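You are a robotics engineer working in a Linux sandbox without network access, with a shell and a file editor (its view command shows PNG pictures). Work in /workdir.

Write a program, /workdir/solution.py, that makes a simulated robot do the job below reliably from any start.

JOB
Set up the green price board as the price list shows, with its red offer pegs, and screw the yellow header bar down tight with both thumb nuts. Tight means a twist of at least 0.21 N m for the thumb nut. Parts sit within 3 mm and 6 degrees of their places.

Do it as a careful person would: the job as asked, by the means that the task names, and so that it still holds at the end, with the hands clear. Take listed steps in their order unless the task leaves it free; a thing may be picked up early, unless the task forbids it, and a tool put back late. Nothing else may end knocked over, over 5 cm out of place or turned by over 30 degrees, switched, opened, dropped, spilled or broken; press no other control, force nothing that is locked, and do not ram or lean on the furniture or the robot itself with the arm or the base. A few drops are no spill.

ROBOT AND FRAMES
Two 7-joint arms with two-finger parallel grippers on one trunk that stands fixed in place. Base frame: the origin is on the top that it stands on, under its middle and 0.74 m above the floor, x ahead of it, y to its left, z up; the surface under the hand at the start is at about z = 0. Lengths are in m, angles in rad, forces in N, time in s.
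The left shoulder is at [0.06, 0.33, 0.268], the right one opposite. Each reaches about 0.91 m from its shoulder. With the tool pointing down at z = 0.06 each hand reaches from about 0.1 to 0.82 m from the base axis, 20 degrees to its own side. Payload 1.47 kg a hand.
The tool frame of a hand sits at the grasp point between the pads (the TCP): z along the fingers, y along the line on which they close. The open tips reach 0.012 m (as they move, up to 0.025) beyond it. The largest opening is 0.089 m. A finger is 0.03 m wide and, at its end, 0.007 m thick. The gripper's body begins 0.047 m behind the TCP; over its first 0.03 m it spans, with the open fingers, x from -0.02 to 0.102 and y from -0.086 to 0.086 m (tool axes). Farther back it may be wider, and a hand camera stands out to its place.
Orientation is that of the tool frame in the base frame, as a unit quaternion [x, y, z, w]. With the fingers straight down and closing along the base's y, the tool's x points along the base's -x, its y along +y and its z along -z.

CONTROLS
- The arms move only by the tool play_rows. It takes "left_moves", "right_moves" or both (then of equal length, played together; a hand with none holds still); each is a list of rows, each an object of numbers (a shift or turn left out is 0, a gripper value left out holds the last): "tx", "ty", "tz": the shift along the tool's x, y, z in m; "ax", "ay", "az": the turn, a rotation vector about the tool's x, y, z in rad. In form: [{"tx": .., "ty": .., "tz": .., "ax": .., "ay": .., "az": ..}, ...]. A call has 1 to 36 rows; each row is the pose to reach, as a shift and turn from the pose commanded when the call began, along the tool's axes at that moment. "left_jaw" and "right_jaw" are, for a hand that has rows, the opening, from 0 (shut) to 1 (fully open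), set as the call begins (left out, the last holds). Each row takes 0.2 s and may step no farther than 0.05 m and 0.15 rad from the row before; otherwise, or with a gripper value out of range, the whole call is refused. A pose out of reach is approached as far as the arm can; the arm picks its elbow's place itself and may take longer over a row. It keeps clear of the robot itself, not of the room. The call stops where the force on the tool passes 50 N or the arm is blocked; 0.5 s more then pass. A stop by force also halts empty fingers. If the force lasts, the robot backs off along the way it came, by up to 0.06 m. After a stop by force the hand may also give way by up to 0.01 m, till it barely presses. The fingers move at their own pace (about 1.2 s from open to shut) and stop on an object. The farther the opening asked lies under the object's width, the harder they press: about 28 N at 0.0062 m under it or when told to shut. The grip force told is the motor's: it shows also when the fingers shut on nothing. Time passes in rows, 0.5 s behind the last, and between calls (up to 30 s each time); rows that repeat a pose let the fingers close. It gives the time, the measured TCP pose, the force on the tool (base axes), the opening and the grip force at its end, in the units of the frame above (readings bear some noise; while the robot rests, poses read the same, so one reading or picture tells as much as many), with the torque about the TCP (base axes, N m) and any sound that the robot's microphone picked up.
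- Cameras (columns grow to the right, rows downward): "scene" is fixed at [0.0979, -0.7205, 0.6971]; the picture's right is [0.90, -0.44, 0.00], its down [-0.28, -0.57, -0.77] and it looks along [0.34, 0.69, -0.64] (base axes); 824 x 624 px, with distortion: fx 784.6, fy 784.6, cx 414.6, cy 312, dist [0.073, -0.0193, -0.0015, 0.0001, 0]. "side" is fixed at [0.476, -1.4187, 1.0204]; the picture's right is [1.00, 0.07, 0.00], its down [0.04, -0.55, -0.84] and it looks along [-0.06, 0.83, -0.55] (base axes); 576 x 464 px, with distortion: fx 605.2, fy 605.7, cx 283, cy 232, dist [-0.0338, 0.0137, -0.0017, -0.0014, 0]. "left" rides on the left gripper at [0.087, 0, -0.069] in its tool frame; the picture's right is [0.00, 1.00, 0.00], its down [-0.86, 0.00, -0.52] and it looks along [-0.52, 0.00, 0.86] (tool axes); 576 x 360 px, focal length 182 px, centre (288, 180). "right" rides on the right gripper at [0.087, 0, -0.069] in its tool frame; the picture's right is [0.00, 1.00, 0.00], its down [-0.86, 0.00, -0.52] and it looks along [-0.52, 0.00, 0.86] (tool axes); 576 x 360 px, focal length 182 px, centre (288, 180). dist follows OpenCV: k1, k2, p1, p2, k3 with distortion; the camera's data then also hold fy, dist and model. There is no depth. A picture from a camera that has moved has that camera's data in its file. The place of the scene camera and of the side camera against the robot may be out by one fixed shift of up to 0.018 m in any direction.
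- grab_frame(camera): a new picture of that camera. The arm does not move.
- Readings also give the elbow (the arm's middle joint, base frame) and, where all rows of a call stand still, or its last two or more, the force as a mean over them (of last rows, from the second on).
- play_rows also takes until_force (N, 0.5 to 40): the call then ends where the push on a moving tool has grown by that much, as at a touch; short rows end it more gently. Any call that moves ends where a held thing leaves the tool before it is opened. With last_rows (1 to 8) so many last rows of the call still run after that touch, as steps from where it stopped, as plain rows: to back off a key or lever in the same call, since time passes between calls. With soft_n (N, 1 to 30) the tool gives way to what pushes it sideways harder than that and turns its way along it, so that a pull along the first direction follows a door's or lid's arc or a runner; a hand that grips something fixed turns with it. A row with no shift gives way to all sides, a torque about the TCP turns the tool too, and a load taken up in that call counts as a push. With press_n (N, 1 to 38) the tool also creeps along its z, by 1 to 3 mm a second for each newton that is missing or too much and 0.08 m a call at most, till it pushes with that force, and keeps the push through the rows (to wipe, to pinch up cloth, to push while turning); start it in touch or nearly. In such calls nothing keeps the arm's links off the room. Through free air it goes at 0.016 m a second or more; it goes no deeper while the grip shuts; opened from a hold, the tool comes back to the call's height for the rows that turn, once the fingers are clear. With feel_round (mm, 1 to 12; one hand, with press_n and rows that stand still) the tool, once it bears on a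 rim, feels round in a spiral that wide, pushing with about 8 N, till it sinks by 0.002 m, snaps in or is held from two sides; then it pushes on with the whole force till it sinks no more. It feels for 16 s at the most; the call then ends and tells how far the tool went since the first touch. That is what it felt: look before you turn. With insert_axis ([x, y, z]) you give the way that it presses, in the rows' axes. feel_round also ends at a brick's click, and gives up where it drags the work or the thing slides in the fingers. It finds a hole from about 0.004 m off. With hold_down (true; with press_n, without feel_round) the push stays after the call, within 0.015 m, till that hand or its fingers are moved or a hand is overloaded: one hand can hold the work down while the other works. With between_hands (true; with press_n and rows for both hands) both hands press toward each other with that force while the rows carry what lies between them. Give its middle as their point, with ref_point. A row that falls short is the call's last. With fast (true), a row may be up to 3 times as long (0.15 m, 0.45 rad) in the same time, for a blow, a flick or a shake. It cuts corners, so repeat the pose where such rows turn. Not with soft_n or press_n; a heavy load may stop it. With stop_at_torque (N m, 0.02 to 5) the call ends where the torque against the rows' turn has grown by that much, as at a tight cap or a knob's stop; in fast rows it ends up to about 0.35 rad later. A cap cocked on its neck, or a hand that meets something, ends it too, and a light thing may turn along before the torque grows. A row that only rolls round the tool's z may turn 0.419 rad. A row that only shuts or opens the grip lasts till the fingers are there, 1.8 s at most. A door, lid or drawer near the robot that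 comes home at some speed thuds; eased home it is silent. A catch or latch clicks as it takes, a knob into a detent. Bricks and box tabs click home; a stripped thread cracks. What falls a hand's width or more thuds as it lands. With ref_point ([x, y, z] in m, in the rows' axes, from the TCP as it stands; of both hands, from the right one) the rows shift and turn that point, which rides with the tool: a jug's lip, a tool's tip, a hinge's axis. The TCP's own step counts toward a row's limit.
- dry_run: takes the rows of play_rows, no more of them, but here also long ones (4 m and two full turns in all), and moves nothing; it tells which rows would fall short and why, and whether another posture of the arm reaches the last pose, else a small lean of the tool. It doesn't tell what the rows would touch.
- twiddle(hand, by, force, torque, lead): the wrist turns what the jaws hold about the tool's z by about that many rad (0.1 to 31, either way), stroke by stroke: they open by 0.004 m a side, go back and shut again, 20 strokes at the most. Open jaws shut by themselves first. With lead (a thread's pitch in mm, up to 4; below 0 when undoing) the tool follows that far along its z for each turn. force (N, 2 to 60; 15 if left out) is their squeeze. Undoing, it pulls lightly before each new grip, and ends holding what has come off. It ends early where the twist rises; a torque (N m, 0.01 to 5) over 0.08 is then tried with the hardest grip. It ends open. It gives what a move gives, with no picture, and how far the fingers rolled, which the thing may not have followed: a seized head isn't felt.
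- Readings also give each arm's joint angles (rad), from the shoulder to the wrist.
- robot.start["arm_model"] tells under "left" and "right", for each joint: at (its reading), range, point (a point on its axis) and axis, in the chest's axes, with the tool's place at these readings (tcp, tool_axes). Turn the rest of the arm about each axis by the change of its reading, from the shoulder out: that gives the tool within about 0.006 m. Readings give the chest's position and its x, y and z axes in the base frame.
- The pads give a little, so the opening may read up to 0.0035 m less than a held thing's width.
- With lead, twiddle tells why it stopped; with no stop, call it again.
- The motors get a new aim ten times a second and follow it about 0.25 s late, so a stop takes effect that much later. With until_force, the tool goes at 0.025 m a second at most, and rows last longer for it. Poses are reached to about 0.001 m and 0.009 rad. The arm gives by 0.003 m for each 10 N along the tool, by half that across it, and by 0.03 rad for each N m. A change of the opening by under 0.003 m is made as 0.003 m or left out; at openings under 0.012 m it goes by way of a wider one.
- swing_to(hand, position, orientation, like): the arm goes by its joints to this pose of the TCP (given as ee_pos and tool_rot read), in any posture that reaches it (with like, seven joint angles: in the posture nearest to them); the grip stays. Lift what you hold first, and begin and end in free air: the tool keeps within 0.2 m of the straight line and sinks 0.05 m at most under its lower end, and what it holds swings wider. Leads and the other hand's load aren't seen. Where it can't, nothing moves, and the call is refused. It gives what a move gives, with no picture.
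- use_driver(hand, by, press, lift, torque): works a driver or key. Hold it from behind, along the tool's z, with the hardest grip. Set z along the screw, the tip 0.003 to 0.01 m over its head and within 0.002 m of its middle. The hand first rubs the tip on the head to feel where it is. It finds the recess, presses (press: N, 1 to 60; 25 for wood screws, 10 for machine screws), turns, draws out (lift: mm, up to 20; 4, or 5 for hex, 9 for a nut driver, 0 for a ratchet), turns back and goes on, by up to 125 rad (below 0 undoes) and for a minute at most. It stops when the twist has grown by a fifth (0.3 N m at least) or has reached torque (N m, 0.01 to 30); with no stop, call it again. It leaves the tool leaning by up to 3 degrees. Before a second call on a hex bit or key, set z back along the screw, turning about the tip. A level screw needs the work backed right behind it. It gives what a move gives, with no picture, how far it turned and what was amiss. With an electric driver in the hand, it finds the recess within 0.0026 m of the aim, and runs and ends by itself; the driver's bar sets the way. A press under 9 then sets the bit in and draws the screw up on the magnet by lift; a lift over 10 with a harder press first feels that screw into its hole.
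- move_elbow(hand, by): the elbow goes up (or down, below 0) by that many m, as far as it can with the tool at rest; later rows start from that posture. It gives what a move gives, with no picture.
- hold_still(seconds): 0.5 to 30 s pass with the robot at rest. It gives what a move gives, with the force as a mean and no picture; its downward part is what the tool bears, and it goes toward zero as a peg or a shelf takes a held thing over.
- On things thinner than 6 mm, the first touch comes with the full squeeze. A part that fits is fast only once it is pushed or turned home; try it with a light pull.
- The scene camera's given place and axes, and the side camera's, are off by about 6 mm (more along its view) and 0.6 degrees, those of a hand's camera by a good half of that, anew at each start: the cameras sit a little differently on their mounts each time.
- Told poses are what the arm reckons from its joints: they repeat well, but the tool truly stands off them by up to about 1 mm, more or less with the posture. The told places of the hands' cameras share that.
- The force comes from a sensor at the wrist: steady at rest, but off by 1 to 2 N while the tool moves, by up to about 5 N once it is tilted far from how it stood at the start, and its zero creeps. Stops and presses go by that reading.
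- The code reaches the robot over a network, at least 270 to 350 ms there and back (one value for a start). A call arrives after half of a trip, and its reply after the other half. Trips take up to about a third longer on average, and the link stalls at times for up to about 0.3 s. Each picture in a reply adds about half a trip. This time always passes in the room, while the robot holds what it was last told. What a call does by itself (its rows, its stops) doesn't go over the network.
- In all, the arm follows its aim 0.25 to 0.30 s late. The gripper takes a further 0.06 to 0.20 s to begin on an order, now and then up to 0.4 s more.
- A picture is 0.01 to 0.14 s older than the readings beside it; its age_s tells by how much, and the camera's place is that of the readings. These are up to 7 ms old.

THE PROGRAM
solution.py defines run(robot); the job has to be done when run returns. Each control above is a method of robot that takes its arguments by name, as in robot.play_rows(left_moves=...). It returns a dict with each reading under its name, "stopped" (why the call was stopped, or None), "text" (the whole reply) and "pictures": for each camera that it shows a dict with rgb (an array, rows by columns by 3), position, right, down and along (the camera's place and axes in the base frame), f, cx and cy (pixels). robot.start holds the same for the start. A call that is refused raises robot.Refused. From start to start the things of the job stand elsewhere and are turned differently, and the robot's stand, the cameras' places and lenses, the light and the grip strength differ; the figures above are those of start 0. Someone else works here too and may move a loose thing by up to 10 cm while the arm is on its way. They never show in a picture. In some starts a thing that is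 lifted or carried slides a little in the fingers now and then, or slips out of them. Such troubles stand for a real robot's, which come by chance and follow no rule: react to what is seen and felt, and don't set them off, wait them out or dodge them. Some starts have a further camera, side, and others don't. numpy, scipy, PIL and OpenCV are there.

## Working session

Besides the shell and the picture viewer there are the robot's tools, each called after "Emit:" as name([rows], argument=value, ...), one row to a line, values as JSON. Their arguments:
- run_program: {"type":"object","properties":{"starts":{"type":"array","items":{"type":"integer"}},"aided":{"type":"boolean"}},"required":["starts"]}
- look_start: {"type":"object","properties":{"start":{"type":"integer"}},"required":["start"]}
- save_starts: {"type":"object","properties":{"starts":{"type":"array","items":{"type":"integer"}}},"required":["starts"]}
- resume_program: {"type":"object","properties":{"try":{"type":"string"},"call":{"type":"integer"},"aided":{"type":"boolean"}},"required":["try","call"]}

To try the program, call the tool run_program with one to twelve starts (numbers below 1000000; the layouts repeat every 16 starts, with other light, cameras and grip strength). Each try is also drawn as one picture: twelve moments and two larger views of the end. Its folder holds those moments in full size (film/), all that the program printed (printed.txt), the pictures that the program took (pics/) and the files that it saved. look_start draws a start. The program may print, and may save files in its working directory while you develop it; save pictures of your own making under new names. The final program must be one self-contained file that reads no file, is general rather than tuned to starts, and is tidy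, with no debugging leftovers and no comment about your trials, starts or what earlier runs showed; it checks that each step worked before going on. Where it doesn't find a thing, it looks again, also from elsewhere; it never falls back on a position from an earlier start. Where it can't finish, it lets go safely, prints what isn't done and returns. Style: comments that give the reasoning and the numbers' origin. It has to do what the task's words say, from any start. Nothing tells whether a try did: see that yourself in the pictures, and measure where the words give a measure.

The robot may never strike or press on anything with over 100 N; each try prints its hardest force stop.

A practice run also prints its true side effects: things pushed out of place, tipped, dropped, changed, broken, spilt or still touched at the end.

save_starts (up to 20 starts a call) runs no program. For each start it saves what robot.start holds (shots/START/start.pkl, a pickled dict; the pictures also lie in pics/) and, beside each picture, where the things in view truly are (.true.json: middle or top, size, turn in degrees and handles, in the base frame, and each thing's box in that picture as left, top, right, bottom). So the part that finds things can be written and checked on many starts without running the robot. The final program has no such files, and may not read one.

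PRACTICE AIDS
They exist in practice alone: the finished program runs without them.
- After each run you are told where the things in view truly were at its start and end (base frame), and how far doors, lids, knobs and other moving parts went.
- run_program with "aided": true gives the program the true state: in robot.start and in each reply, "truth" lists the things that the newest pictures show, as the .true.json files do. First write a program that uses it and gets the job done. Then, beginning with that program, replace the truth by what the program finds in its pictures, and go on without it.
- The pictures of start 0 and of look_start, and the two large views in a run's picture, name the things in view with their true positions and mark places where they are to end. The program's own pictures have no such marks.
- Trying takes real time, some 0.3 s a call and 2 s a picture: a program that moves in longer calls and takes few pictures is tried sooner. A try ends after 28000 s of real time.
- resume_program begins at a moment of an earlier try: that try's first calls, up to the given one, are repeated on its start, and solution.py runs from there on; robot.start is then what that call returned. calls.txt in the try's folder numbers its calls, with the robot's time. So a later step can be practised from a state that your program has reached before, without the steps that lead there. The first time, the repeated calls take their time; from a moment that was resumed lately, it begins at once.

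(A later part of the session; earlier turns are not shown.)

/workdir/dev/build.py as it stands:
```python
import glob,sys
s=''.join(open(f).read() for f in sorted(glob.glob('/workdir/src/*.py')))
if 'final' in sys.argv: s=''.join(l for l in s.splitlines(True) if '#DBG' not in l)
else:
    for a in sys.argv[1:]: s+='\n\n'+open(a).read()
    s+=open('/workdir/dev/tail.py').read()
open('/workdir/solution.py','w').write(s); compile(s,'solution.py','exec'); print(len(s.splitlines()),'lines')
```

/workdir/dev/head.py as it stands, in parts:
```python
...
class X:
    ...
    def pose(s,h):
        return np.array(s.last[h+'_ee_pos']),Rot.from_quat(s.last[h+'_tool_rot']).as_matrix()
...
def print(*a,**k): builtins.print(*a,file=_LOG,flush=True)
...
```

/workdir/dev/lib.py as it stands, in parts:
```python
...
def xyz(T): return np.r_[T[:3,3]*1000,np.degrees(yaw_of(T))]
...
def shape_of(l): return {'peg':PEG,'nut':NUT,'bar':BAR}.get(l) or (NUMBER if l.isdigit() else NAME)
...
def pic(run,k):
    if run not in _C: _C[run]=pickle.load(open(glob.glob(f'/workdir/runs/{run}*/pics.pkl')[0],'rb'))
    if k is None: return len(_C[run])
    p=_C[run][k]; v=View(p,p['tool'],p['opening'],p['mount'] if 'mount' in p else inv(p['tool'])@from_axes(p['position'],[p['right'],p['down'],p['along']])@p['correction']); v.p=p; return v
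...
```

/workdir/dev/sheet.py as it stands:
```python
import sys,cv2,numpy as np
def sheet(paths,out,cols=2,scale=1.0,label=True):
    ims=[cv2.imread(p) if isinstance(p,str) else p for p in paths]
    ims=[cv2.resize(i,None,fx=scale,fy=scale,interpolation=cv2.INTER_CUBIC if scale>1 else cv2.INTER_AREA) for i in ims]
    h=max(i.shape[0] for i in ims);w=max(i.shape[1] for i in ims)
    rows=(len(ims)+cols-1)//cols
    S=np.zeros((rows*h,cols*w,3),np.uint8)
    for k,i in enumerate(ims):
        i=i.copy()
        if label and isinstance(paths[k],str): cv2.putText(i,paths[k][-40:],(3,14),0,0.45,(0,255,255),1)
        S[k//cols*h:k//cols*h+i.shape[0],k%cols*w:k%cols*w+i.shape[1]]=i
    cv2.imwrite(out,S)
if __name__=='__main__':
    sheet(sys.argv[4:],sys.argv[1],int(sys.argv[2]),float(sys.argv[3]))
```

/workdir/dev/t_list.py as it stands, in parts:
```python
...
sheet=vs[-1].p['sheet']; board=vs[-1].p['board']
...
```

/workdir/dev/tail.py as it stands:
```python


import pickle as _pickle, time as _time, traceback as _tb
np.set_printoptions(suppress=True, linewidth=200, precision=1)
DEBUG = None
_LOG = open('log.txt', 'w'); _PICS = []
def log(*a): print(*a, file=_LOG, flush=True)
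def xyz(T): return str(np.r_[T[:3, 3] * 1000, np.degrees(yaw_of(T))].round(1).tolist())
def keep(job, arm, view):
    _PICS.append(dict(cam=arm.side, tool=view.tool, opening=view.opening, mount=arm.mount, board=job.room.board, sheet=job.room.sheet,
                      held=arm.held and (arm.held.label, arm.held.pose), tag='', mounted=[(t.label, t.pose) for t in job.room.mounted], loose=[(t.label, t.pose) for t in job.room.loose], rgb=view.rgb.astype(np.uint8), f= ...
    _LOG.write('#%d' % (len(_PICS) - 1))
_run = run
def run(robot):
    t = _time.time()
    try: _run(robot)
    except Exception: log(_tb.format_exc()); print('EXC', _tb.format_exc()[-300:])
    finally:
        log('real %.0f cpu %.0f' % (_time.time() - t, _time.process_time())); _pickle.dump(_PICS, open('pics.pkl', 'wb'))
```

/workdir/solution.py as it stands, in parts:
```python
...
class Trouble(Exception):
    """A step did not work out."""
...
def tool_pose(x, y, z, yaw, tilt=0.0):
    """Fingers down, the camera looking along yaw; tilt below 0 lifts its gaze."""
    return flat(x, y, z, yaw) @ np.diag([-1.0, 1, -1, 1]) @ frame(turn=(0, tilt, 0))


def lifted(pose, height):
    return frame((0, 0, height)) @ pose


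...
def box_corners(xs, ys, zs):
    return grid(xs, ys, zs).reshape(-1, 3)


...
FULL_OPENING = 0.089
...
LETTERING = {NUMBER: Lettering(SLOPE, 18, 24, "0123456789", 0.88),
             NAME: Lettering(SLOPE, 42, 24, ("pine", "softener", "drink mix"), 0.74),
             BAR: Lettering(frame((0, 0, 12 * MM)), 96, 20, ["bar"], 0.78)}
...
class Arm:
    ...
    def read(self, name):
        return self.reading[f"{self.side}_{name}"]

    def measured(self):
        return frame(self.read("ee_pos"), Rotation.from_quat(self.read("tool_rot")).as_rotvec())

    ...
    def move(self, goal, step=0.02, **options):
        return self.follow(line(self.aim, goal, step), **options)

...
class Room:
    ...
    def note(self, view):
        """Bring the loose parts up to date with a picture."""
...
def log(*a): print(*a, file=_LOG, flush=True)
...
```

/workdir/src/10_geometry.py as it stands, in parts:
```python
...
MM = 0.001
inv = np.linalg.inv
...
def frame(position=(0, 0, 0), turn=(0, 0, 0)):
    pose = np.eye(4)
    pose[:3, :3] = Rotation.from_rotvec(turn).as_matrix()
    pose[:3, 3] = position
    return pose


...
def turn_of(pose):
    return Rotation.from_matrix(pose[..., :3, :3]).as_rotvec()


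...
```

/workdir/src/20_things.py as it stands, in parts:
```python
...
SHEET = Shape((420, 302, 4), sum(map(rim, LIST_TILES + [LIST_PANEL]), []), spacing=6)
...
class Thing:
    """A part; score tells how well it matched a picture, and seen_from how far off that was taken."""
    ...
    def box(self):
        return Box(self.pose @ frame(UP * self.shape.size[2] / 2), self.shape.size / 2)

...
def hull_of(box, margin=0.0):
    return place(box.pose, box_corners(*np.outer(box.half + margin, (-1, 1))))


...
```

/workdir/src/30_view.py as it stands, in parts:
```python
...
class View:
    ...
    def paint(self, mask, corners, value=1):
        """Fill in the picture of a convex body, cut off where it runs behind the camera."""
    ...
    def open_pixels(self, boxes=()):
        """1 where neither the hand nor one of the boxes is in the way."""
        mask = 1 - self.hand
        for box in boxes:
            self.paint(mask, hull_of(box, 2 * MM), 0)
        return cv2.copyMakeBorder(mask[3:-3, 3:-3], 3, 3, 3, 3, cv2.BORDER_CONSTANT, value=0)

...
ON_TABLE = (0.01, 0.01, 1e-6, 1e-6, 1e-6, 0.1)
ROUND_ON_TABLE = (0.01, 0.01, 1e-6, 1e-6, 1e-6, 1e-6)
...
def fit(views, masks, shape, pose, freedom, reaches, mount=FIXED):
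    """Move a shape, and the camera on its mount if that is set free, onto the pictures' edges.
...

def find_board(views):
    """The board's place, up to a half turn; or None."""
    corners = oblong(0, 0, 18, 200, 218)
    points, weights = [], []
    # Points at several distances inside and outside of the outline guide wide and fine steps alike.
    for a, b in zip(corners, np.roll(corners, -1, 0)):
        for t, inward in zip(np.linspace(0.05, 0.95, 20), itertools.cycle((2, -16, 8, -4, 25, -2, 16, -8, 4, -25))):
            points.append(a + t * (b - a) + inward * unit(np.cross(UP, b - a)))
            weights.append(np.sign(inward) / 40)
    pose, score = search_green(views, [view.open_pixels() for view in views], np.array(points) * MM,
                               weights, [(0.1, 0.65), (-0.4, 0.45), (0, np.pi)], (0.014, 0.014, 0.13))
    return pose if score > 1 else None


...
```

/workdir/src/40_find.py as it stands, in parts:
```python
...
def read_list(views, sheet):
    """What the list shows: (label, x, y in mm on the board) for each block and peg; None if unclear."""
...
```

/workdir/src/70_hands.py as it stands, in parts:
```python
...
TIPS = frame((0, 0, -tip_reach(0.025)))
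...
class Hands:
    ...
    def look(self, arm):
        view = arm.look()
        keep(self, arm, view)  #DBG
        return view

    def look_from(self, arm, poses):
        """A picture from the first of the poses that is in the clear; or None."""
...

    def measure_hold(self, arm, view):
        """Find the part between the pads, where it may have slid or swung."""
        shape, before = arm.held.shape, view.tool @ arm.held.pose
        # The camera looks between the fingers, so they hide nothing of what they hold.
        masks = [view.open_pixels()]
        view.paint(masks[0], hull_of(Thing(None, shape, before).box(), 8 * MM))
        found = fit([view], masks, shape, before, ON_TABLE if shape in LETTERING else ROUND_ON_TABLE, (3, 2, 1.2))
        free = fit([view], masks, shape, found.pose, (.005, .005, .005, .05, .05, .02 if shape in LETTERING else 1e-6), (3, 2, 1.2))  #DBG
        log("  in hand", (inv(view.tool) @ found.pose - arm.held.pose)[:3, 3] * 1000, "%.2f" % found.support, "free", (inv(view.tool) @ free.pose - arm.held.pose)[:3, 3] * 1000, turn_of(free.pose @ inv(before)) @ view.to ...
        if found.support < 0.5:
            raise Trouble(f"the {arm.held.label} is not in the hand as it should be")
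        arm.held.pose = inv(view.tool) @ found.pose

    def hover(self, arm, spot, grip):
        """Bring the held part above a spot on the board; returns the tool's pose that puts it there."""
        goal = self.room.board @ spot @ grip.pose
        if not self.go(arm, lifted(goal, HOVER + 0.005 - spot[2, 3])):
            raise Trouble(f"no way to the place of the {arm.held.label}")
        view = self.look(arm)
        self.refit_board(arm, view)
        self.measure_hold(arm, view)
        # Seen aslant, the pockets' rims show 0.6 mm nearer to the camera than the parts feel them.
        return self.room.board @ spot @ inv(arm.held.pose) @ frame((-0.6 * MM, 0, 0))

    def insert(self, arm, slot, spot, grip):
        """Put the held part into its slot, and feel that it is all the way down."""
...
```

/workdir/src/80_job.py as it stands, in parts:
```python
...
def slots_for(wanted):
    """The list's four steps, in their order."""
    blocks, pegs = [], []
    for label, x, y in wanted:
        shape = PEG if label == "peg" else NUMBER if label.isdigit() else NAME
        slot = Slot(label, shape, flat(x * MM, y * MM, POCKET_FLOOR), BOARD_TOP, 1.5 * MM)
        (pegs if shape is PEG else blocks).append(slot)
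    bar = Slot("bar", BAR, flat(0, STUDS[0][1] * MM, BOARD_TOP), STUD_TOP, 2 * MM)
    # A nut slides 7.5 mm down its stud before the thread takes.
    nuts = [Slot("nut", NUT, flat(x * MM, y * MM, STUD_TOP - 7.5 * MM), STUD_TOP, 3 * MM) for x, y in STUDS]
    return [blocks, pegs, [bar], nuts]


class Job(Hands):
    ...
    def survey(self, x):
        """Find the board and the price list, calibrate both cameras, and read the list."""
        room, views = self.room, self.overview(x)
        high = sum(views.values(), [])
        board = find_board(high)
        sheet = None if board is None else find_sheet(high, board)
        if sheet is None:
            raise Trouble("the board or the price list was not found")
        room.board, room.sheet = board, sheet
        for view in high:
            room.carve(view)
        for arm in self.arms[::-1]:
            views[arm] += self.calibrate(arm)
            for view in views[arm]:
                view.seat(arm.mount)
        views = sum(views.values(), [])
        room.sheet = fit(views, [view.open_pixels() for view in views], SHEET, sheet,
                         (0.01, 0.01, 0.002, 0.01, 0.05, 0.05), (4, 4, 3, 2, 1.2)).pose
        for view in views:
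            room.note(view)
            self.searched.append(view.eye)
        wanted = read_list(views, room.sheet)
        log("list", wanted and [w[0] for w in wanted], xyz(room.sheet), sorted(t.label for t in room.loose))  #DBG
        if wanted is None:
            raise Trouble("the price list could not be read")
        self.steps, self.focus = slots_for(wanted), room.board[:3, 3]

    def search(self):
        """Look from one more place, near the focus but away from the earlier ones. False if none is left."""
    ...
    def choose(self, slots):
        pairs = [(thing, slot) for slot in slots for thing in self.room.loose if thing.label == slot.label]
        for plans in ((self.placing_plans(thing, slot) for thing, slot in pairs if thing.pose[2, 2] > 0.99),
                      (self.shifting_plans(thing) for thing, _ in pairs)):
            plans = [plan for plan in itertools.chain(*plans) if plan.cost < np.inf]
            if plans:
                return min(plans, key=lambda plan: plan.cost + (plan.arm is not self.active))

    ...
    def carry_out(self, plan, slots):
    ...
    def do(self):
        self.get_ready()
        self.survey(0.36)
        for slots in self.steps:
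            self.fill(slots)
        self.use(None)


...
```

```bash
cd /workdir && cat >> dev/t_list.py <<'E'
for dx in (-8,-4,0,4,8):
    g=fit(vs,[v.open_pixels() for v in vs],SHEET,sheet@frame((dx*MM,0,0)),(0.01, 0.01, 0.002, 0.01, 0.05, 0.05), (4, 3, 2, 1.2)); print(dx,xyz(g.pose),'%.2f'%g.support,read_list(vs,g.pose) is not None)
E
python dev/t_list.py 024_start21 14 | tail -5
cat > dev/t_hold.py <<'E'
import sys; sys.path.insert(0,'/workdir/dev')
from lib import *
for run in sys.argv[1:]:
  for k in range(pic(run,None)):
    v=pic(run,k); p=v.p
    if not p['held']: continue
    sh=shape_of(p['held'][0]); H=p['held'][1]; before=v.tool@H
    masks=[v.open_pixels()]; v.paint(masks[0],hull_of(Thing(None,sh,before).box(),10*MM))
    axes=np.abs(H[:3,:3]); fr=np.r_[(.01,.001,.01)@axes,(.003,.2,.01)@axes]
    out=[]
    for dz,sw in itertools.product((0,.005,.01),(0,-.2,.2)):
        f=fit([v],masks,sh,v.tool@frame((0,0,.02+dz),(0,sw,0))@frame((0,0,-.02))@H,fr,(4,3,2,1.2))
        h=inv(v.tool)@f.pose; out.append((f.support,(h-H)[:3,3]*1000,np.degrees(turn_of(h@inv(H)))))
    out.sort(key=lambda o:-o[0]); print(run,k,p['held'][0],' | '.join('%.2f %s %s'%(s,a.round(1),b.round(1)) for s,a,b in out[:1]+out[3:4]))
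E
python dev/t_hold.py 024_start40 023_start5 023_start8
```

```text
-8 [520.04  11.32   1.37 -89.87] 0.65 False
-4 [520.05   8.26   1.36 -89.94] 0.63 False
0 [520.12   5.7    1.18 -90.12] 0.66 False
4 [520.48  -1.71   0.86 -90.27] 0.78 True
8 [520.42  -2.18   0.93 -90.21] 0.75 True
024_start40 17 2 0.92 [-2.1 -0.1  1.2] [ 0.1 -0.7  0.1] | 0.69 [ 1.2 -0.1 -0.4] [ 0.1 11.7  0.2]
024_start40 20 7 0.94 [-2.4 -0.1  4.9] [ 0.1 -0.8  0.1] | 0.94 [-2.3 -0.   4.8] [ 0.1 -0.8  0.1]
024_start40 21 7 0.81 [-1.5 -0.5  3.5] [0.5 0.7 1.4] | 0.80 [-1.7 -0.5  3.7] [0.3 0.6 1.3]
024_start40 22 7 0.91 [-5.7 -1.   5.1] [-0.1 -0.7  1.9] | 0.69 [-4.  -0.7  7.1] [-1.  -5.7  1.4]
024_start40 23 7 0.92 [-5.1 -0.7  4.9] [ 0.1 -0.8  0.7] | 0.84 [-2.9 -0.8  4. ] [-0.   9.4  0.8]
024_start40 24 7 0.93 [-6.1 -1.   4.8] [ 0.2 -0.8 -0.1] | 0.65 [-6.9 -0.8  3.4] [  0.2 -14.   -0.2]
023_start5 15 7 0.95 [-2.   0.3  1.7] [ 0.1 -0.9 -0.4] | 0.70 [5.1 0.3 2.7] [-0.1 11.2  0.5]
023_start5 16 7 0.93 [-1.7 -0.1  1.1] [ 0.1 -0.9 -0.2] | 0.67 [ 5.5 -0.   2. ] [-0.1 11.1  0.6]
023_start5 17 7 0.94 [-1.2 -0.1  0.7] [ 0.1 -0.9 -0.1] | 0.73 [6.2 0.1 1.4] [-0.1 11.1  0.7]
023_start5 18 7 0.94 [-0.9 -0.1  0.4] [ 0.  -0.9  0. ] | 0.69 [6.4 0.  1.3] [-0.1 11.2  0.8]
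023_start5 19 7 0.93 [-0.7 -0.1  0.3] [ 0.1 -0.9  0.1] | 0.66 [7.  0.6 6.1] [-0.3 12.8 -0.8]
023_start5 20 7 0.93 [-0.5 -0.1  0.2] [ 0.1 -0.8  0.1] | 0.73 [6.6 0.1 1.2] [-0.2 11.2  0.6]
023_start5 21 7 0.95 [-0.4 -0.1  0.1] [ 0.1 -0.8  0.2] | 0.68 [7.  0.  0.9] [ 0.  11.4  0.5]
023_start5 22 7 0.94 [-0.3 -0.1  0. ] [ 0.2 -0.7  0.1] | 0.66 [-1.5  0.1 -1.5] [  0.1 -17.8   0.1]
023_start5 23 7 0.94 [-0.4 -0.1  0.1] [ 0.2 -0.7  0.2] | 0.64 [-1.2  0.2 -1.5] [  0.2 -14.8   0. ]
023_start5 24 7 0.93 [-0.2 -0.1 -0.1] [ 0.1 -0.7  0.2] | 0.66 [8.2 0.2 0.2] [-0.1 12.   1.1]
023_start5 25 7 0.94 [-0.3 -0.   0. ] [ 0.1 -0.7  0.2] | 0.69 [4.3 0.5 7.8] [ 0.1  3.3 -1. ]
023_start5 26 7 0.93 [-0.3 -0.1 -0. ] [ 0.2 -0.6  0.2] | 0.71 [7.  0.1 1. ] [-0.1 11.7  0.5]
023_start5 27 7 0.94 [-0.2 -0.1 -0. ] [ 0.2 -0.6  0.2] | 0.68 [7.  0.2 1.1] [-0.3 11.9  0.6]
023_start5 30 drink mix 0.91 [-0.9  0.3  0.8] [-0.  -0.6 -0.4] | 0.73 [-1.3  0.3  1.6] [ 0.  -5.3  0.1]
023_start5 31 drink mix 0.93 [0.4 0.  1.8] [-0.3  2.1  0.1] | 0.71 [ 1.6 -0.2  1.2] [0.2 8.8 0.3]
023_start5 32 drink mix 0.92 [0.7 0.  1.5] [-0.2  2.2  0.2] | 0.73 [-1.  -0.1  1.1] [ 0.2 -4.4  0.4]
023_start5 33 drink mix 0.92 [-0.5 -0.1  0.3] [ 0.  -0.4  0. ] | 0.71 [-1.3 -0.2  1.4] [ 0.1 -6.3  0.6]
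023_start5 34 drink mix 0.91 [-0.5 -0.1  0.3] [-0.  -0.4  0.1] | 0.69 [-1.  -0.2  1.2] [ 0.2 -5.4  0.6]
023_start5 35 drink mix 0.91 [-0.4 -0.1  0.3] [ 0.1 -0.4  0. ] | 0.62 [-1.4 -0.2  1.9] [ 0.2 -9.7  0.4]
023_start5 36 drink mix 0.93 [-0.3 -0.   0.2] [ 0.1 -0.2 -0.1] | 0.63 [-0.8 -0.2  1.1] [ 0.2 -5.5  0.6]
023_start5 37 drink mix 0.93 [ 0.9 -0.   1.3] [-0.2  2.2  0.3] | 0.67 [ 2.2 -0.3  1.4] [ 0.  10.2  0.6]
023_start5 38 drink mix 0.95 [-0.3 -0.1  0.2] [ 0.1 -0.2  0. ] | 0.71 [ 2.7 -0.1  2.5] [-0.2 10.4  0.6]
023_start5 39 drink mix 0.94 [-0.2 -0.1  0.1] [ 0.1 -0.3  0.1] | 0.74 [ 1.8 -0.2  0.6] [0.1 7.5 0.4]
023_start5 40 drink mix 0.92 [-0.3 -0.1  0.1] [ 0.1 -0.3  0.1] | 0.76 [ 1.7 -0.2  1. ] [0.1 7.8 0.4]
023_start5 41 drink mix 0.91 [-0.2 -0.1  0. ] [ 0.  -0.2  0.1] | 0.67 [ 2.3 -0.2  0.6] [0.2 9.1 0.4]
023_start5 42 drink mix 0.93 [-0.2 -0.1  0. ] [ 0.1 -0.2  0.1] | 0.66 [ 2.3 -0.2  1.3] [ 0.  10.2  0.5]
023_start5 45 5 0.95 [-2.3  0.3  1.8] [ 0.1 -1.2 -0.3] | 0.77 [4.8 0.4 2.6] [-0.1 10.4  1. ]
023_start5 46 5 0.95 [-1.9 -0.1  1.2] [ 0.1 -1.2 -0.2] | 0.77 [5.2 0.  2. ] [-0.2 10.5  0.9]
023_start5 47 5 0.95 [-1.4 -0.1  0.8] [ 0.1 -1.1 -0.1] | 0.68 [5.5 0.1 1.7] [-0.3 10.4  1.1]
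023_start5 48 5 0.93 [-1.  -0.1  0.5] [ 0.1 -1.1  0.1] | 0.75 [5.9 0.1 1.5] [-0.2 10.7  1. ]
023_start5 49 5 0.92 [-0.7 -0.1  0.3] [ 0.2 -1.1  0.1] | 0.75 [6.  0.1 1.4] [-0.3 10.5  1.1]
023_start5 50 5 0.92 [-0.7 -0.1  0.3] [ 0.2 -1.   0.2] | 0.76 [6.2 0.1 1.3] [-0.3 10.8  0.7]
023_start5 51 5 0.93 [-0.5 -0.1  0.1] [ 0.2 -0.8  0.1] | 0.68 [7.9 0.1 0.2] [ 0.  11.5  0.9]
023_start5 52 5 0.93 [-0.4 -0.1  0.1] [ 0.3 -0.8  0.2] | 0.78 [6.4 0.2 1.1] [-0.3 10.8  0.8]
023_start5 53 5 0.91 [-0.4 -0.1  0.1] [ 0.2 -0.8  0.2] | 0.79 [6.6 0.2 1. ] [-0.3 10.9  0.9]
023_start5 54 5 0.91 [-0.3 -0.1  0. ] [ 0.2 -0.7  0.2] | 0.81 [5.7 0.1 1.5] [-0.4 10.4  1.2]
023_start5 55 5 0.92 [-0.3 -0.1  0. ] [ 0.2 -0.7  0.2] | 0.76 [6.1 0.1 1.2] [-0.4 10.6  1.2]
023_start5 56 5 0.91 [-0.2 -0.1 -0.1] [ 0.2 -0.6  0.2] | 0.82 [5.6 0.1 1.5] [-0.5 10.3  1.1]
023_start5 57 5 0.92 [-0.2 -0.1 -0. ] [ 0.2 -0.6  0.2] | 0.81 [ 3.7  0.  -2.1] [-0.1 12.7  0.2]
023_start5 60 4 0.98 [-1.9  0.3  1.1] [ 0.1 -0.6 -0.2] | 0.69 [ 1.2  0.7 10.1] [ 0.1  0.1 -0.8]
023_start5 61 4 0.99 [-0.8 -0.   0.5] [ 0.1 -0.7 -0. ] | 0.69 [10.5  0.7  3.1] [-0.2 20.1 -0.7]
023_start5 62 4 0.98 [-0.5 -0.   0.2] [ 0.1 -0.7  0. ] | 0.76 [ 4.  -0.   1.7] [-0.2  8.3  0.8]
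023_start5 63 4 0.97 [-0.4 -0.1  0.2] [ 0.1 -0.5  0.1] | 0.71 [7.4 0.1 0.6] [-0.1 11.7  0.9]
023_start5 64 4 0.96 [-0.2 -0.1  0.1] [ 0.1 -0.5  0.1] | 0.74 [7.4 0.2 0.6] [-0.2 11.7  1.1]
023_start5 65 4 0.97 [-0.2 -0.1 -0. ] [ 0.1 -0.5  0.2] | 0.70 [7.4 0.2 0.3] [-0.2 11.3  1.4]
023_start5 66 4 0.97 [-0.2 -0.1 -0. ] [ 0.1 -0.4  0.2] | 0.78 [ 0.9 -0.  -0. ] [0.2 1.2 0.1]
023_start5 67 4 0.96 [-0.1 -0.1 -0. ] [ 0.1 -0.4  0.2] | 0.80 [5.4 0.1 0.8] [-0.2  9.   0.9]
023_start5 68 4 0.97 [-0.1 -0.  -0.1] [ 0.1 -0.4  0.2] | 0.80 [-1.4 -0.   0. ] [ 0.  -8.   0.4]
023_start5 69 4 0.98 [-0.1 -0.  -0.1] [ 0.1 -0.3  0.1] | 0.79 [3.5 0.  1.2] [-0.2  6.8  0.7]
023_start5 70 4 0.96 [-0.1 -0.1 -0. ] [ 0.1 -0.3  0.1] | 0.82 [ 2.7 -0.   1.2] [-0.2  5.7  0.6]
023_start5 71 4 0.97 [-0.1 -0.1 -0.1] [ 0.2 -0.3  0.1] | 0.77 [ 3.9 -0.   1.5] [-0.2  8.   0.7]
023_start5 72 4 0.96 [-0.  -0.1 -0.1] [ 0.1 -0.2  0.1] | 0.79 [ 1.1 -0.  -0.1] [0.1 1.4 0.1]
023_start8 17 2 0.92 [-0.8  0.2  0.8] [ 0.  -0.5 -0.1] | 0.64 [ 3.2  0.3 -1.5] [ 0.  12.1 -0.2]
023_start8 18 2 0.88 [-0.7  0.1  0.5] [ 0.  -0.5 -0. ] | 0.64 [-3.3  0.2  0.6] [ -0.  -21.4   0.6]
023_start8 19 2 0.90 [-0.7  0.1  0.6] [-0.  -0.4 -0.1] | 0.75 [ 5.4 -0.   2.1] [-0.1 11.   0.7]
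023_start8 20 2 0.84 [-0.7  0.   0.5] [ 0.  -0.5 -0.1] | 0.74 [ 5.4 -0.1  2. ] [-0.1 10.9  0.8]
023_start8 21 2 0.88 [-0.5  0.   0.3] [ 0.  -0.5 -0.1] | 0.75 [ 5.6 -0.   1.8] [-0.1 10.9  0.8]
023_start8 22 2 0.85 [-0.4 -0.   0.3] [ 0.  -0.3 -0.1] | 0.65 [ 4.   0.1 -2.2] [-0.1 13.3  0. ]
023_start8 23 2 0.90 [-0.2  0.   0.1] [ 0.  -0.3  0. ] | 0.64 [ 3.7  0.  -2. ] [-0.  12.7 -0. ]
023_start8 24 2 0.87 [-0.3 -0.1  0.2] [ 0.  -0.3 -0.1] | 0.77 [ 5.8 -0.1  1.5] [-0.2 10.8  0.9]
023_start8 25 2 0.87 [-0.2  0.1  0.1] [-0.  -0.3  0.1] | 0.71 [7.2 0.2 0.7] [-0.2 11.6  0.5]
023_start8 26 2 0.80 [-0.3 -0.1  0.2] [ 0.  -0.2 -0. ] | 0.73 [ 6.1 -0.1  1.2] [-0.2 11.   0.8]
023_start8 27 2 0.35 [-7.   0.6 12.7] [ 0.1 -3.3 -0.1] | 0.29 [-3.9  0.6 11.1] [-0.   8.9 -0. ]
```

```bash
cd /workdir && python - <<'E'
import re
p='src/70_hands.py'; s=open(p).read()
a=s.index('    def measure_hold'); b=s.index('    def hover')
s=s[:a]+'''    def measure_hold(self, arm, view):
        """Find the part between the pads, where it may have slid or swung."""
        held, before = arm.held, view.tool @ arm.held.pose
        # The camera looks between the fingers, so they hide nothing of what they hold.
        masks, axes = [view.open_pixels()], np.abs(held.pose[:3, :3])
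        view.paint(masks[0], hull_of(Thing(None, held.shape, before).box(), 10 * MM))
        about = view.tool @ inv(TIPS)
        slid = max((fit([view], masks, held.shape, about @ frame((x, 0, z), (0, swing, 0)) @ inv(about) @ before,
                        np.r_[(0.01, 0.001, 0.01) @ axes, (0.003, 0.2, 0.01) @ axes], (4, 3, 2, 1.2))
                    for x, z, swing in box_corners((-0.005, 0, 0.005), (0, 0.005, 0.01), (-0.15, 0, 0.15))),
                   key=lambda each: each.support)
        # Judged by its size alone, a part shows 1.3 % farther from the camera than it is.
        slid.pose[:3, 3] += 0.013 * (view.eye - slid.pose[:3, 3])
        found = fit([view], masks, held.shape, before, ON_TABLE if held.shape in LETTERING else ROUND_ON_TABLE, (3, 2, 1.2))
        log("  in hand", (inv(view.tool) @ found.pose - held.pose)[:3, 3] * 1000, "%.2f" % found.support, "free", (inv(view.tool) @ slid.pose - held.pose)[:3, 3] * 1000, turn_of(slid.pose @ inv(before)) @ view.tool[:3, :3] * 57.3, "%.2f" % slid.support)  #DBG
        if slid.support > found.support + 0.1 and (abs(slid.pose[2, 3] - before[2, 3]) > 1.5 * MM or slid.pose[:3, 2] @ before[:3, 2] < np.cos(0.045)):
            log("  SLID")  #DBG
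            found = slid
        if found.support < 0.5:
            raise Trouble(f"the {held.label} is not in the hand as it should be")
        held.pose = inv(view.tool) @ found.pose

'''+s[b:]
open(p,'w').write(s)
p='src/80_job.py'; s=open(p).read()
a=s.index('        room.sheet = fit(views'); b=s.index('        for view in views:\n            room.note')
s=s[:a]+'''        room.sheet = fit_sheet(views, sheet)
'''+s[b:]
s=s.replace("BOARD_TOP, 1.5 * MM)","BOARD_TOP, 2 * MM)")
open(p,'w').write(s)
p='src/30_view.py'; s=open(p).read()
s=s.replace('''def find_board(views):''','''def fit_sheet(views, rough):
    """The tiles lie 4 mm apart, so a fit that starts that far off takes one edge for the next."""
    masks = [view.open_pixels() for view in views]
    fits = [fit(views, masks, SHEET, rough @ frame((x * MM, 0, 0)), (0.01, 0.01, 0.002, 0.01, 0.05, 0.05), (4, 4, 3, 2, 1.2))
            for x in (-10, -5, 0, 5, 10)]
    return max(fits, key=lambda each: each.support).pose


def find_board(views):''')
open(p,'w').write(s)
E
cat > exp/gather.py <<'E'

class Job2(Job):
    def recover(self, trouble):
        arm = self.active
        if isinstance(trouble, Slipped):
            lost = arm.held; log("SLIP", lost.label, xyz(arm.measured()), arm.reading["clock"], arm.reading["text"][:400]); arm.held = None
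            x, y, _ = arm.aim[:3, 3]
            arm.move(lifted(arm.aim, max(0.0, 0.13 - arm.aim[2, 3])), opening=FULL_OPENING)
            self.room.note(self.look(arm))
            for b in np.arange(4) * np.pi / 2:
                v = self.look_from(arm, [tool_pose(x - 0.01 * np.cos(b), y - 0.01 * np.sin(b), z, b) for z in (0.12, 0.16)])
                if v: self.room.note(v)
            log(sorted(t.label for t in self.room.loose))
            if sum(t.label == lost.label for t in self.room.loose) < sum(s.label == lost.label for s in self.now):
                self.now.pop([s.label for s in self.now].index(lost.label)); log("skipped")
        else:
            super().recover(trouble)
    def fill(self, slots):
        self.now = slots
        troubles = 0; trouble = None
        while slots and troubles < 7:
            try:
                if trouble: t, trouble = trouble, None; self.recover(t)
                plan = self.choose(slots)
                if plan is not None:
                    self.carry_out(plan, slots)
                elif not self.search():
                    break
            except Trouble as t:
                troubles += 1; trouble = t
        log("left", [s.label for s in slots])
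def run(robot):
    Job2(robot).do()
E
python dev/build.py exp/gather.py && python -c "import ast;ast.parse(open('solution.py').read())"
```

```text
1616 lines
```

Emit:
run_program(starts=[21,16,18,23])

```text
start 21: the program ran to its end; ended at 1399 s after 700 calls; force stops 0; side effects: pb header is still touched; picture: runs/025_start21/film.png
truly, at the start (base frame, m): price board middle [0.396, 0.004, 0.023], turned -89.0 degrees; pine name block middle [0.315, -0.161, 0.016], turned -91.0 degrees; number one block middle [0.414, 0.251, 0.016], turned -104.0 degrees; number two block middle [0.25, 0.336, 0.016], turned -123.0 degrees; number zero block middle [0.46, 0.164, 0.016], turned -80.0 degrees; offer peg middle [0.217, -0.335, 0.012], turned 178.0 degrees; softener name block middle [0.421, -0.156, 0.016], turned -75.0 degrees; number one block middle [0.198, 0.06, 0.016], turned -87.0 degrees; number seven block middle [0.214, 0.143, 0.016], turned -106.0 degrees; number five block middle [0.505, 0.242, 0.016], turned -88.0 degrees; drink mix name block middle [0.213, -0.15, 0.016], turned -105.0 degrees; number three block middle [0.331, 0.314, 0.016], turned -111.0 degrees; number four block middle [0.329, 0.188, 0.016], turned -115.0 degrees; number nine block middle [0.229, 0.214, 0.016], turned -71.0 degrees; offer peg middle [0.144, 0.057, 0.012], turned -169.0 degrees; header bar middle [0.337, -0.241, 0.006], turned -179.0 degrees
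truly, at the end (base frame, m): price board middle [0.396, 0.004, 0.023], turned -90.0 degrees; pine name block middle [0.418, 0.066, 0.027], turned -90.0 degrees; number one block middle [0.366, 0.016, 0.027], turned -89.0 degrees; number two block middle [0.418, -0.014, 0.027], turned -90.0 degrees; number zero block middle [0.419, -0.046, 0.027], turned -89.0 degrees; offer peg middle [0.419, -0.079, 0.023], turned -106.0 degrees; softener name block middle [0.366, 0.066, 0.027], turned -89.0 degrees; number one block middle [0.418, 0.016, 0.027], turned -89.0 degrees; number seven block middle [0.366, -0.015, 0.027], turned -89.0 degrees; number five block middle [0.367, -0.046, 0.027], turned -89.0 degrees; drink mix name block middle [0.313, 0.065, 0.027], turned -89.0 degrees; number three block middle [0.314, 0.015, 0.027], turned -88.0 degrees; number four block middle [0.314, -0.016, 0.027], turned -91.0 degrees; number nine block middle [0.315, -0.046, 0.027], turned -90.0 degrees; offer peg middle [0.315, -0.08, 0.023], turned -168.0 degrees; header bar middle [0.23, 0.5, 0.328], turned -45.0 degrees

start 16: the program did not end by itself; ended at 26905 s after 11397 calls; force stops 0; side effects: none; picture: runs/025_start16/film.png
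truly, at the start (base frame, m): price board middle [0.387, 0.027, 0.023], turned 83.0 degrees; pine name block middle [0.316, -0.145, 0.016], turned -86.0 degrees; number one block middle [0.382, 0.246, 0.016], turned -82.0 degrees; number two block middle [0.274, 0.319, 0.016], turned -67.0 degrees; number zero block middle [0.489, 0.173, 0.016], turned -80.0 degrees; offer peg middle [0.666, -0.252, 0.012], turned -72.0 degrees; softener name block middle [0.405, -0.197, 0.016], turned -96.0 degrees; number one block middle [0.232, 0.096, 0.016], turned -74.0 degrees; number seven block middle [0.173, 0.043, 0.016], turned -89.0 degrees; number five block middle [0.48, 0.272, 0.016], turned -77.0 degrees; drink mix name block middle [0.177, -0.025, 0.016], turned -119.0 degrees; number three block middle [0.327, 0.339, 0.016], turned -61.0 degrees; number four block middle [0.382, 0.196, 0.016], turned -62.0 degrees; number nine block middle [0.177, 0.23, 0.016], turned -103.0 degrees; offer peg middle [0.352, -0.216, 0.012], turned -132.0 degrees; header bar middle [0.473, -0.203, 0.006], turned -97.0 degrees
truly, at the end (base frame, m): price board middle [0.387, 0.027, 0.023], turned 83.0 degrees; pine name block middle [0.357, -0.032, 0.027], turned 83.0 degrees; number one block middle [0.364, 0.018, 0.027], turned 82.0 degrees; number two block middle [0.367, 0.049, 0.027], turned 82.0 degrees; number zero block middle [0.489, 0.173, 0.016], turned -80.0 degrees; offer peg middle [0.666, -0.252, 0.012], turned -72.0 degrees; softener name block middle [0.409, -0.038, 0.027], turned 83.0 degrees; number one block middle [0.415, 0.012, 0.027], turned 82.0 degrees; number seven block middle [0.419, 0.042, 0.027], turned 84.0 degrees; number five block middle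 [0.423, 0.073, 0.027], turned 81.0 degrees; drink mix name block middle [0.461, -0.045, 0.027], turned 83.0 degrees; number three block middle [0.467, 0.005, 0.027], turned 83.0 degrees; number four block middle [0.471, 0.036, 0.027], turned 84.0 degrees; number nine block middle [0.475, 0.066, 0.027], turned 83.0 degrees; offer peg middle [0.352, -0.216, 0.012], turned -132.0 degrees; header bar middle [0.473, -0.203, 0.006], turned -97.0 degrees

start 18: the program ran to its end; ended at 148 s after 78 calls; force stops 0; side effects: none; picture: runs/025_start18/film.png
truly, at the start (base frame, m): price board middle [0.402, 0.013, 0.023], turned -171.0 degrees; pine name block middle [0.328, -0.175, 0.016], turned -87.0 degrees; number one block middle [0.424, 0.258, 0.016], turned -72.0 degrees; number two block middle [0.162, 0.218, 0.016], turned -99.0 degrees; number zero block middle [0.454, 0.172, 0.016], turned -99.0 degrees; offer peg middle [0.241, -0.005, 0.012], turned 75.0 degrees; softener name block middle [0.42, -0.168, 0.016], turned -126.0 degrees; number one block middle [0.251, 0.114, 0.016], turned -81.0 degrees; number seven block middle [0.221, 0.055, 0.016], turned -119.0 degrees; number five block middle [0.501, 0.237, 0.016], turned -97.0 degrees; drink mix name block middle [0.2, -0.072, 0.016], turned -51.0 degrees; number three block middle [0.335, 0.356, 0.016], turned -78.0 degrees; number four block middle [0.326, 0.178, 0.016], turned -96.0 degrees; number nine block middle [0.281, 0.239, 0.016], turned -114.0 degrees; offer peg middle [0.303, -0.261, 0.012], turned -156.0 degrees; header bar middle [0.616, -0.277, 0.006], turned -8.0 degrees
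truly, at the end (base frame, m): price board middle [0.402, 0.013, 0.023], turned -171.0 degrees; pine name block middle [0.328, -0.175, 0.016], turned -87.0 degrees; number one block middle [0.424, 0.258, 0.016], turned -72.0 degrees; number two block middle [0.162, 0.218, 0.016], turned -99.0 degrees; number zero block middle [0.454, 0.172, 0.016], turned -99.0 degrees; offer peg middle [0.241, -0.005, 0.012], turned 75.0 degrees; softener name block middle [0.42, -0.168, 0.016], turned -126.0 degrees; number one block middle [0.251, 0.114, 0.016], turned -81.0 degrees; number seven block middle [0.221, 0.055, 0.016], turned -119.0 degrees; number five block middle [0.501, 0.237, 0.016], turned -97.0 degrees; drink mix name block middle [0.2, -0.072, 0.016], turned -51.0 degrees; number three block middle [0.335, 0.356, 0.016], turned -78.0 degrees; number four block middle [0.326, 0.178, 0.016], turned -96.0 degrees; number nine block middle [0.281, 0.239, 0.016], turned -114.0 degrees; offer peg middle [0.303, -0.261, 0.012], turned -156.0 degrees; header bar middle [0.616, -0.277, 0.006], turned -8.0 degrees
EXC n.py", line 1597, in run
    Job2(robot).do()
    ~~~~~~~~~~~~~~^^
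  File "solution.py", line 1555, in do
    self.survey(0.36)
    ~~~~~~~~~~~^^^^^^
  File "solution.py", line 1408, in survey
    raise Trouble("the price list could not be read")
<run_path>.Trouble: the price list could not be read

start 23: the program ran to its end; ended at 1440 s after 630 calls; force stops 0; side effects: none; picture: runs/025_start23/film.png
truly, at the start (base frame, m): price board middle [0.398, -0.087, 0.023], turned -85.0 degrees; pine name block middle [0.325, -0.254, 0.016], turned -82.0 degrees; number one block middle [0.418, 0.136, 0.016], turned -95.0 degrees; number two block middle [0.146, 0.184, 0.016], turned -87.0 degrees; number zero block middle [0.474, 0.091, 0.016], turned -88.0 degrees; offer peg middle [0.236, -0.138, 0.012], turned -38.0 degrees; softener name block middle [0.462, -0.251, 0.016], turned -97.0 degrees; number one block middle [0.318, 0.094, 0.016], turned -82.0 degrees; number seven block middle [0.221, 0.065, 0.016], turned -124.0 degrees; number five block middle [0.469, 0.138, 0.016], turned -95.0 degrees; drink mix name block middle [0.251, -0.265, 0.016], turned -58.0 degrees; number three block middle [0.314, 0.229, 0.016], turned -104.0 degrees; number four block middle [0.371, 0.065, 0.016], turned -101.0 degrees; number nine block middle [0.178, 0.121, 0.016], turned -56.0 degrees; offer peg middle [0.327, -0.325, 0.012], turned 61.0 degrees; header bar middle [0.536, -0.402, 0.006], turned 11.0 degrees
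truly, at the end (base frame, m): price board middle [0.399, -0.087, 0.023], turned -85.0 degrees; pine name block middle [0.416, -0.024, 0.027], turned -85.0 degrees; number one block middle [0.367, -0.036, 0.02], turned -175.0 degrees; number two block middle [0.146, 0.184, 0.016], turned -87.0 degrees; number zero block middle [0.425, -0.136, 0.027], turned -85.0 degrees; offer peg middle [0.324, -0.177, 0.023], turned -4.0 degrees; softener name block middle [0.356, -0.067, 0.05], turned -137.0 degrees; number one block middle [0.368, -0.078, 0.027], turned -85.0 degrees; number seven block middle [0.37, -0.109, 0.027], turned -84.0 degrees; number five block middle [0.373, -0.14, 0.027], turned -85.0 degrees; drink mix name block middle [0.251, -0.265, 0.016], turned -58.0 degrees; number three block middle [0.314, -0.083, 0.029], turned -85.0 degrees; number four block middle [0.318, -0.113, 0.027], turned -85.0 degrees; number nine block middle [0.321, -0.144, 0.027], turned -85.0 degrees; offer peg middle [0.427, -0.169, 0.023], turned -178.0 degrees; header bar middle [0.486, -0.08, 0.024], turned -85.0 degrees
```

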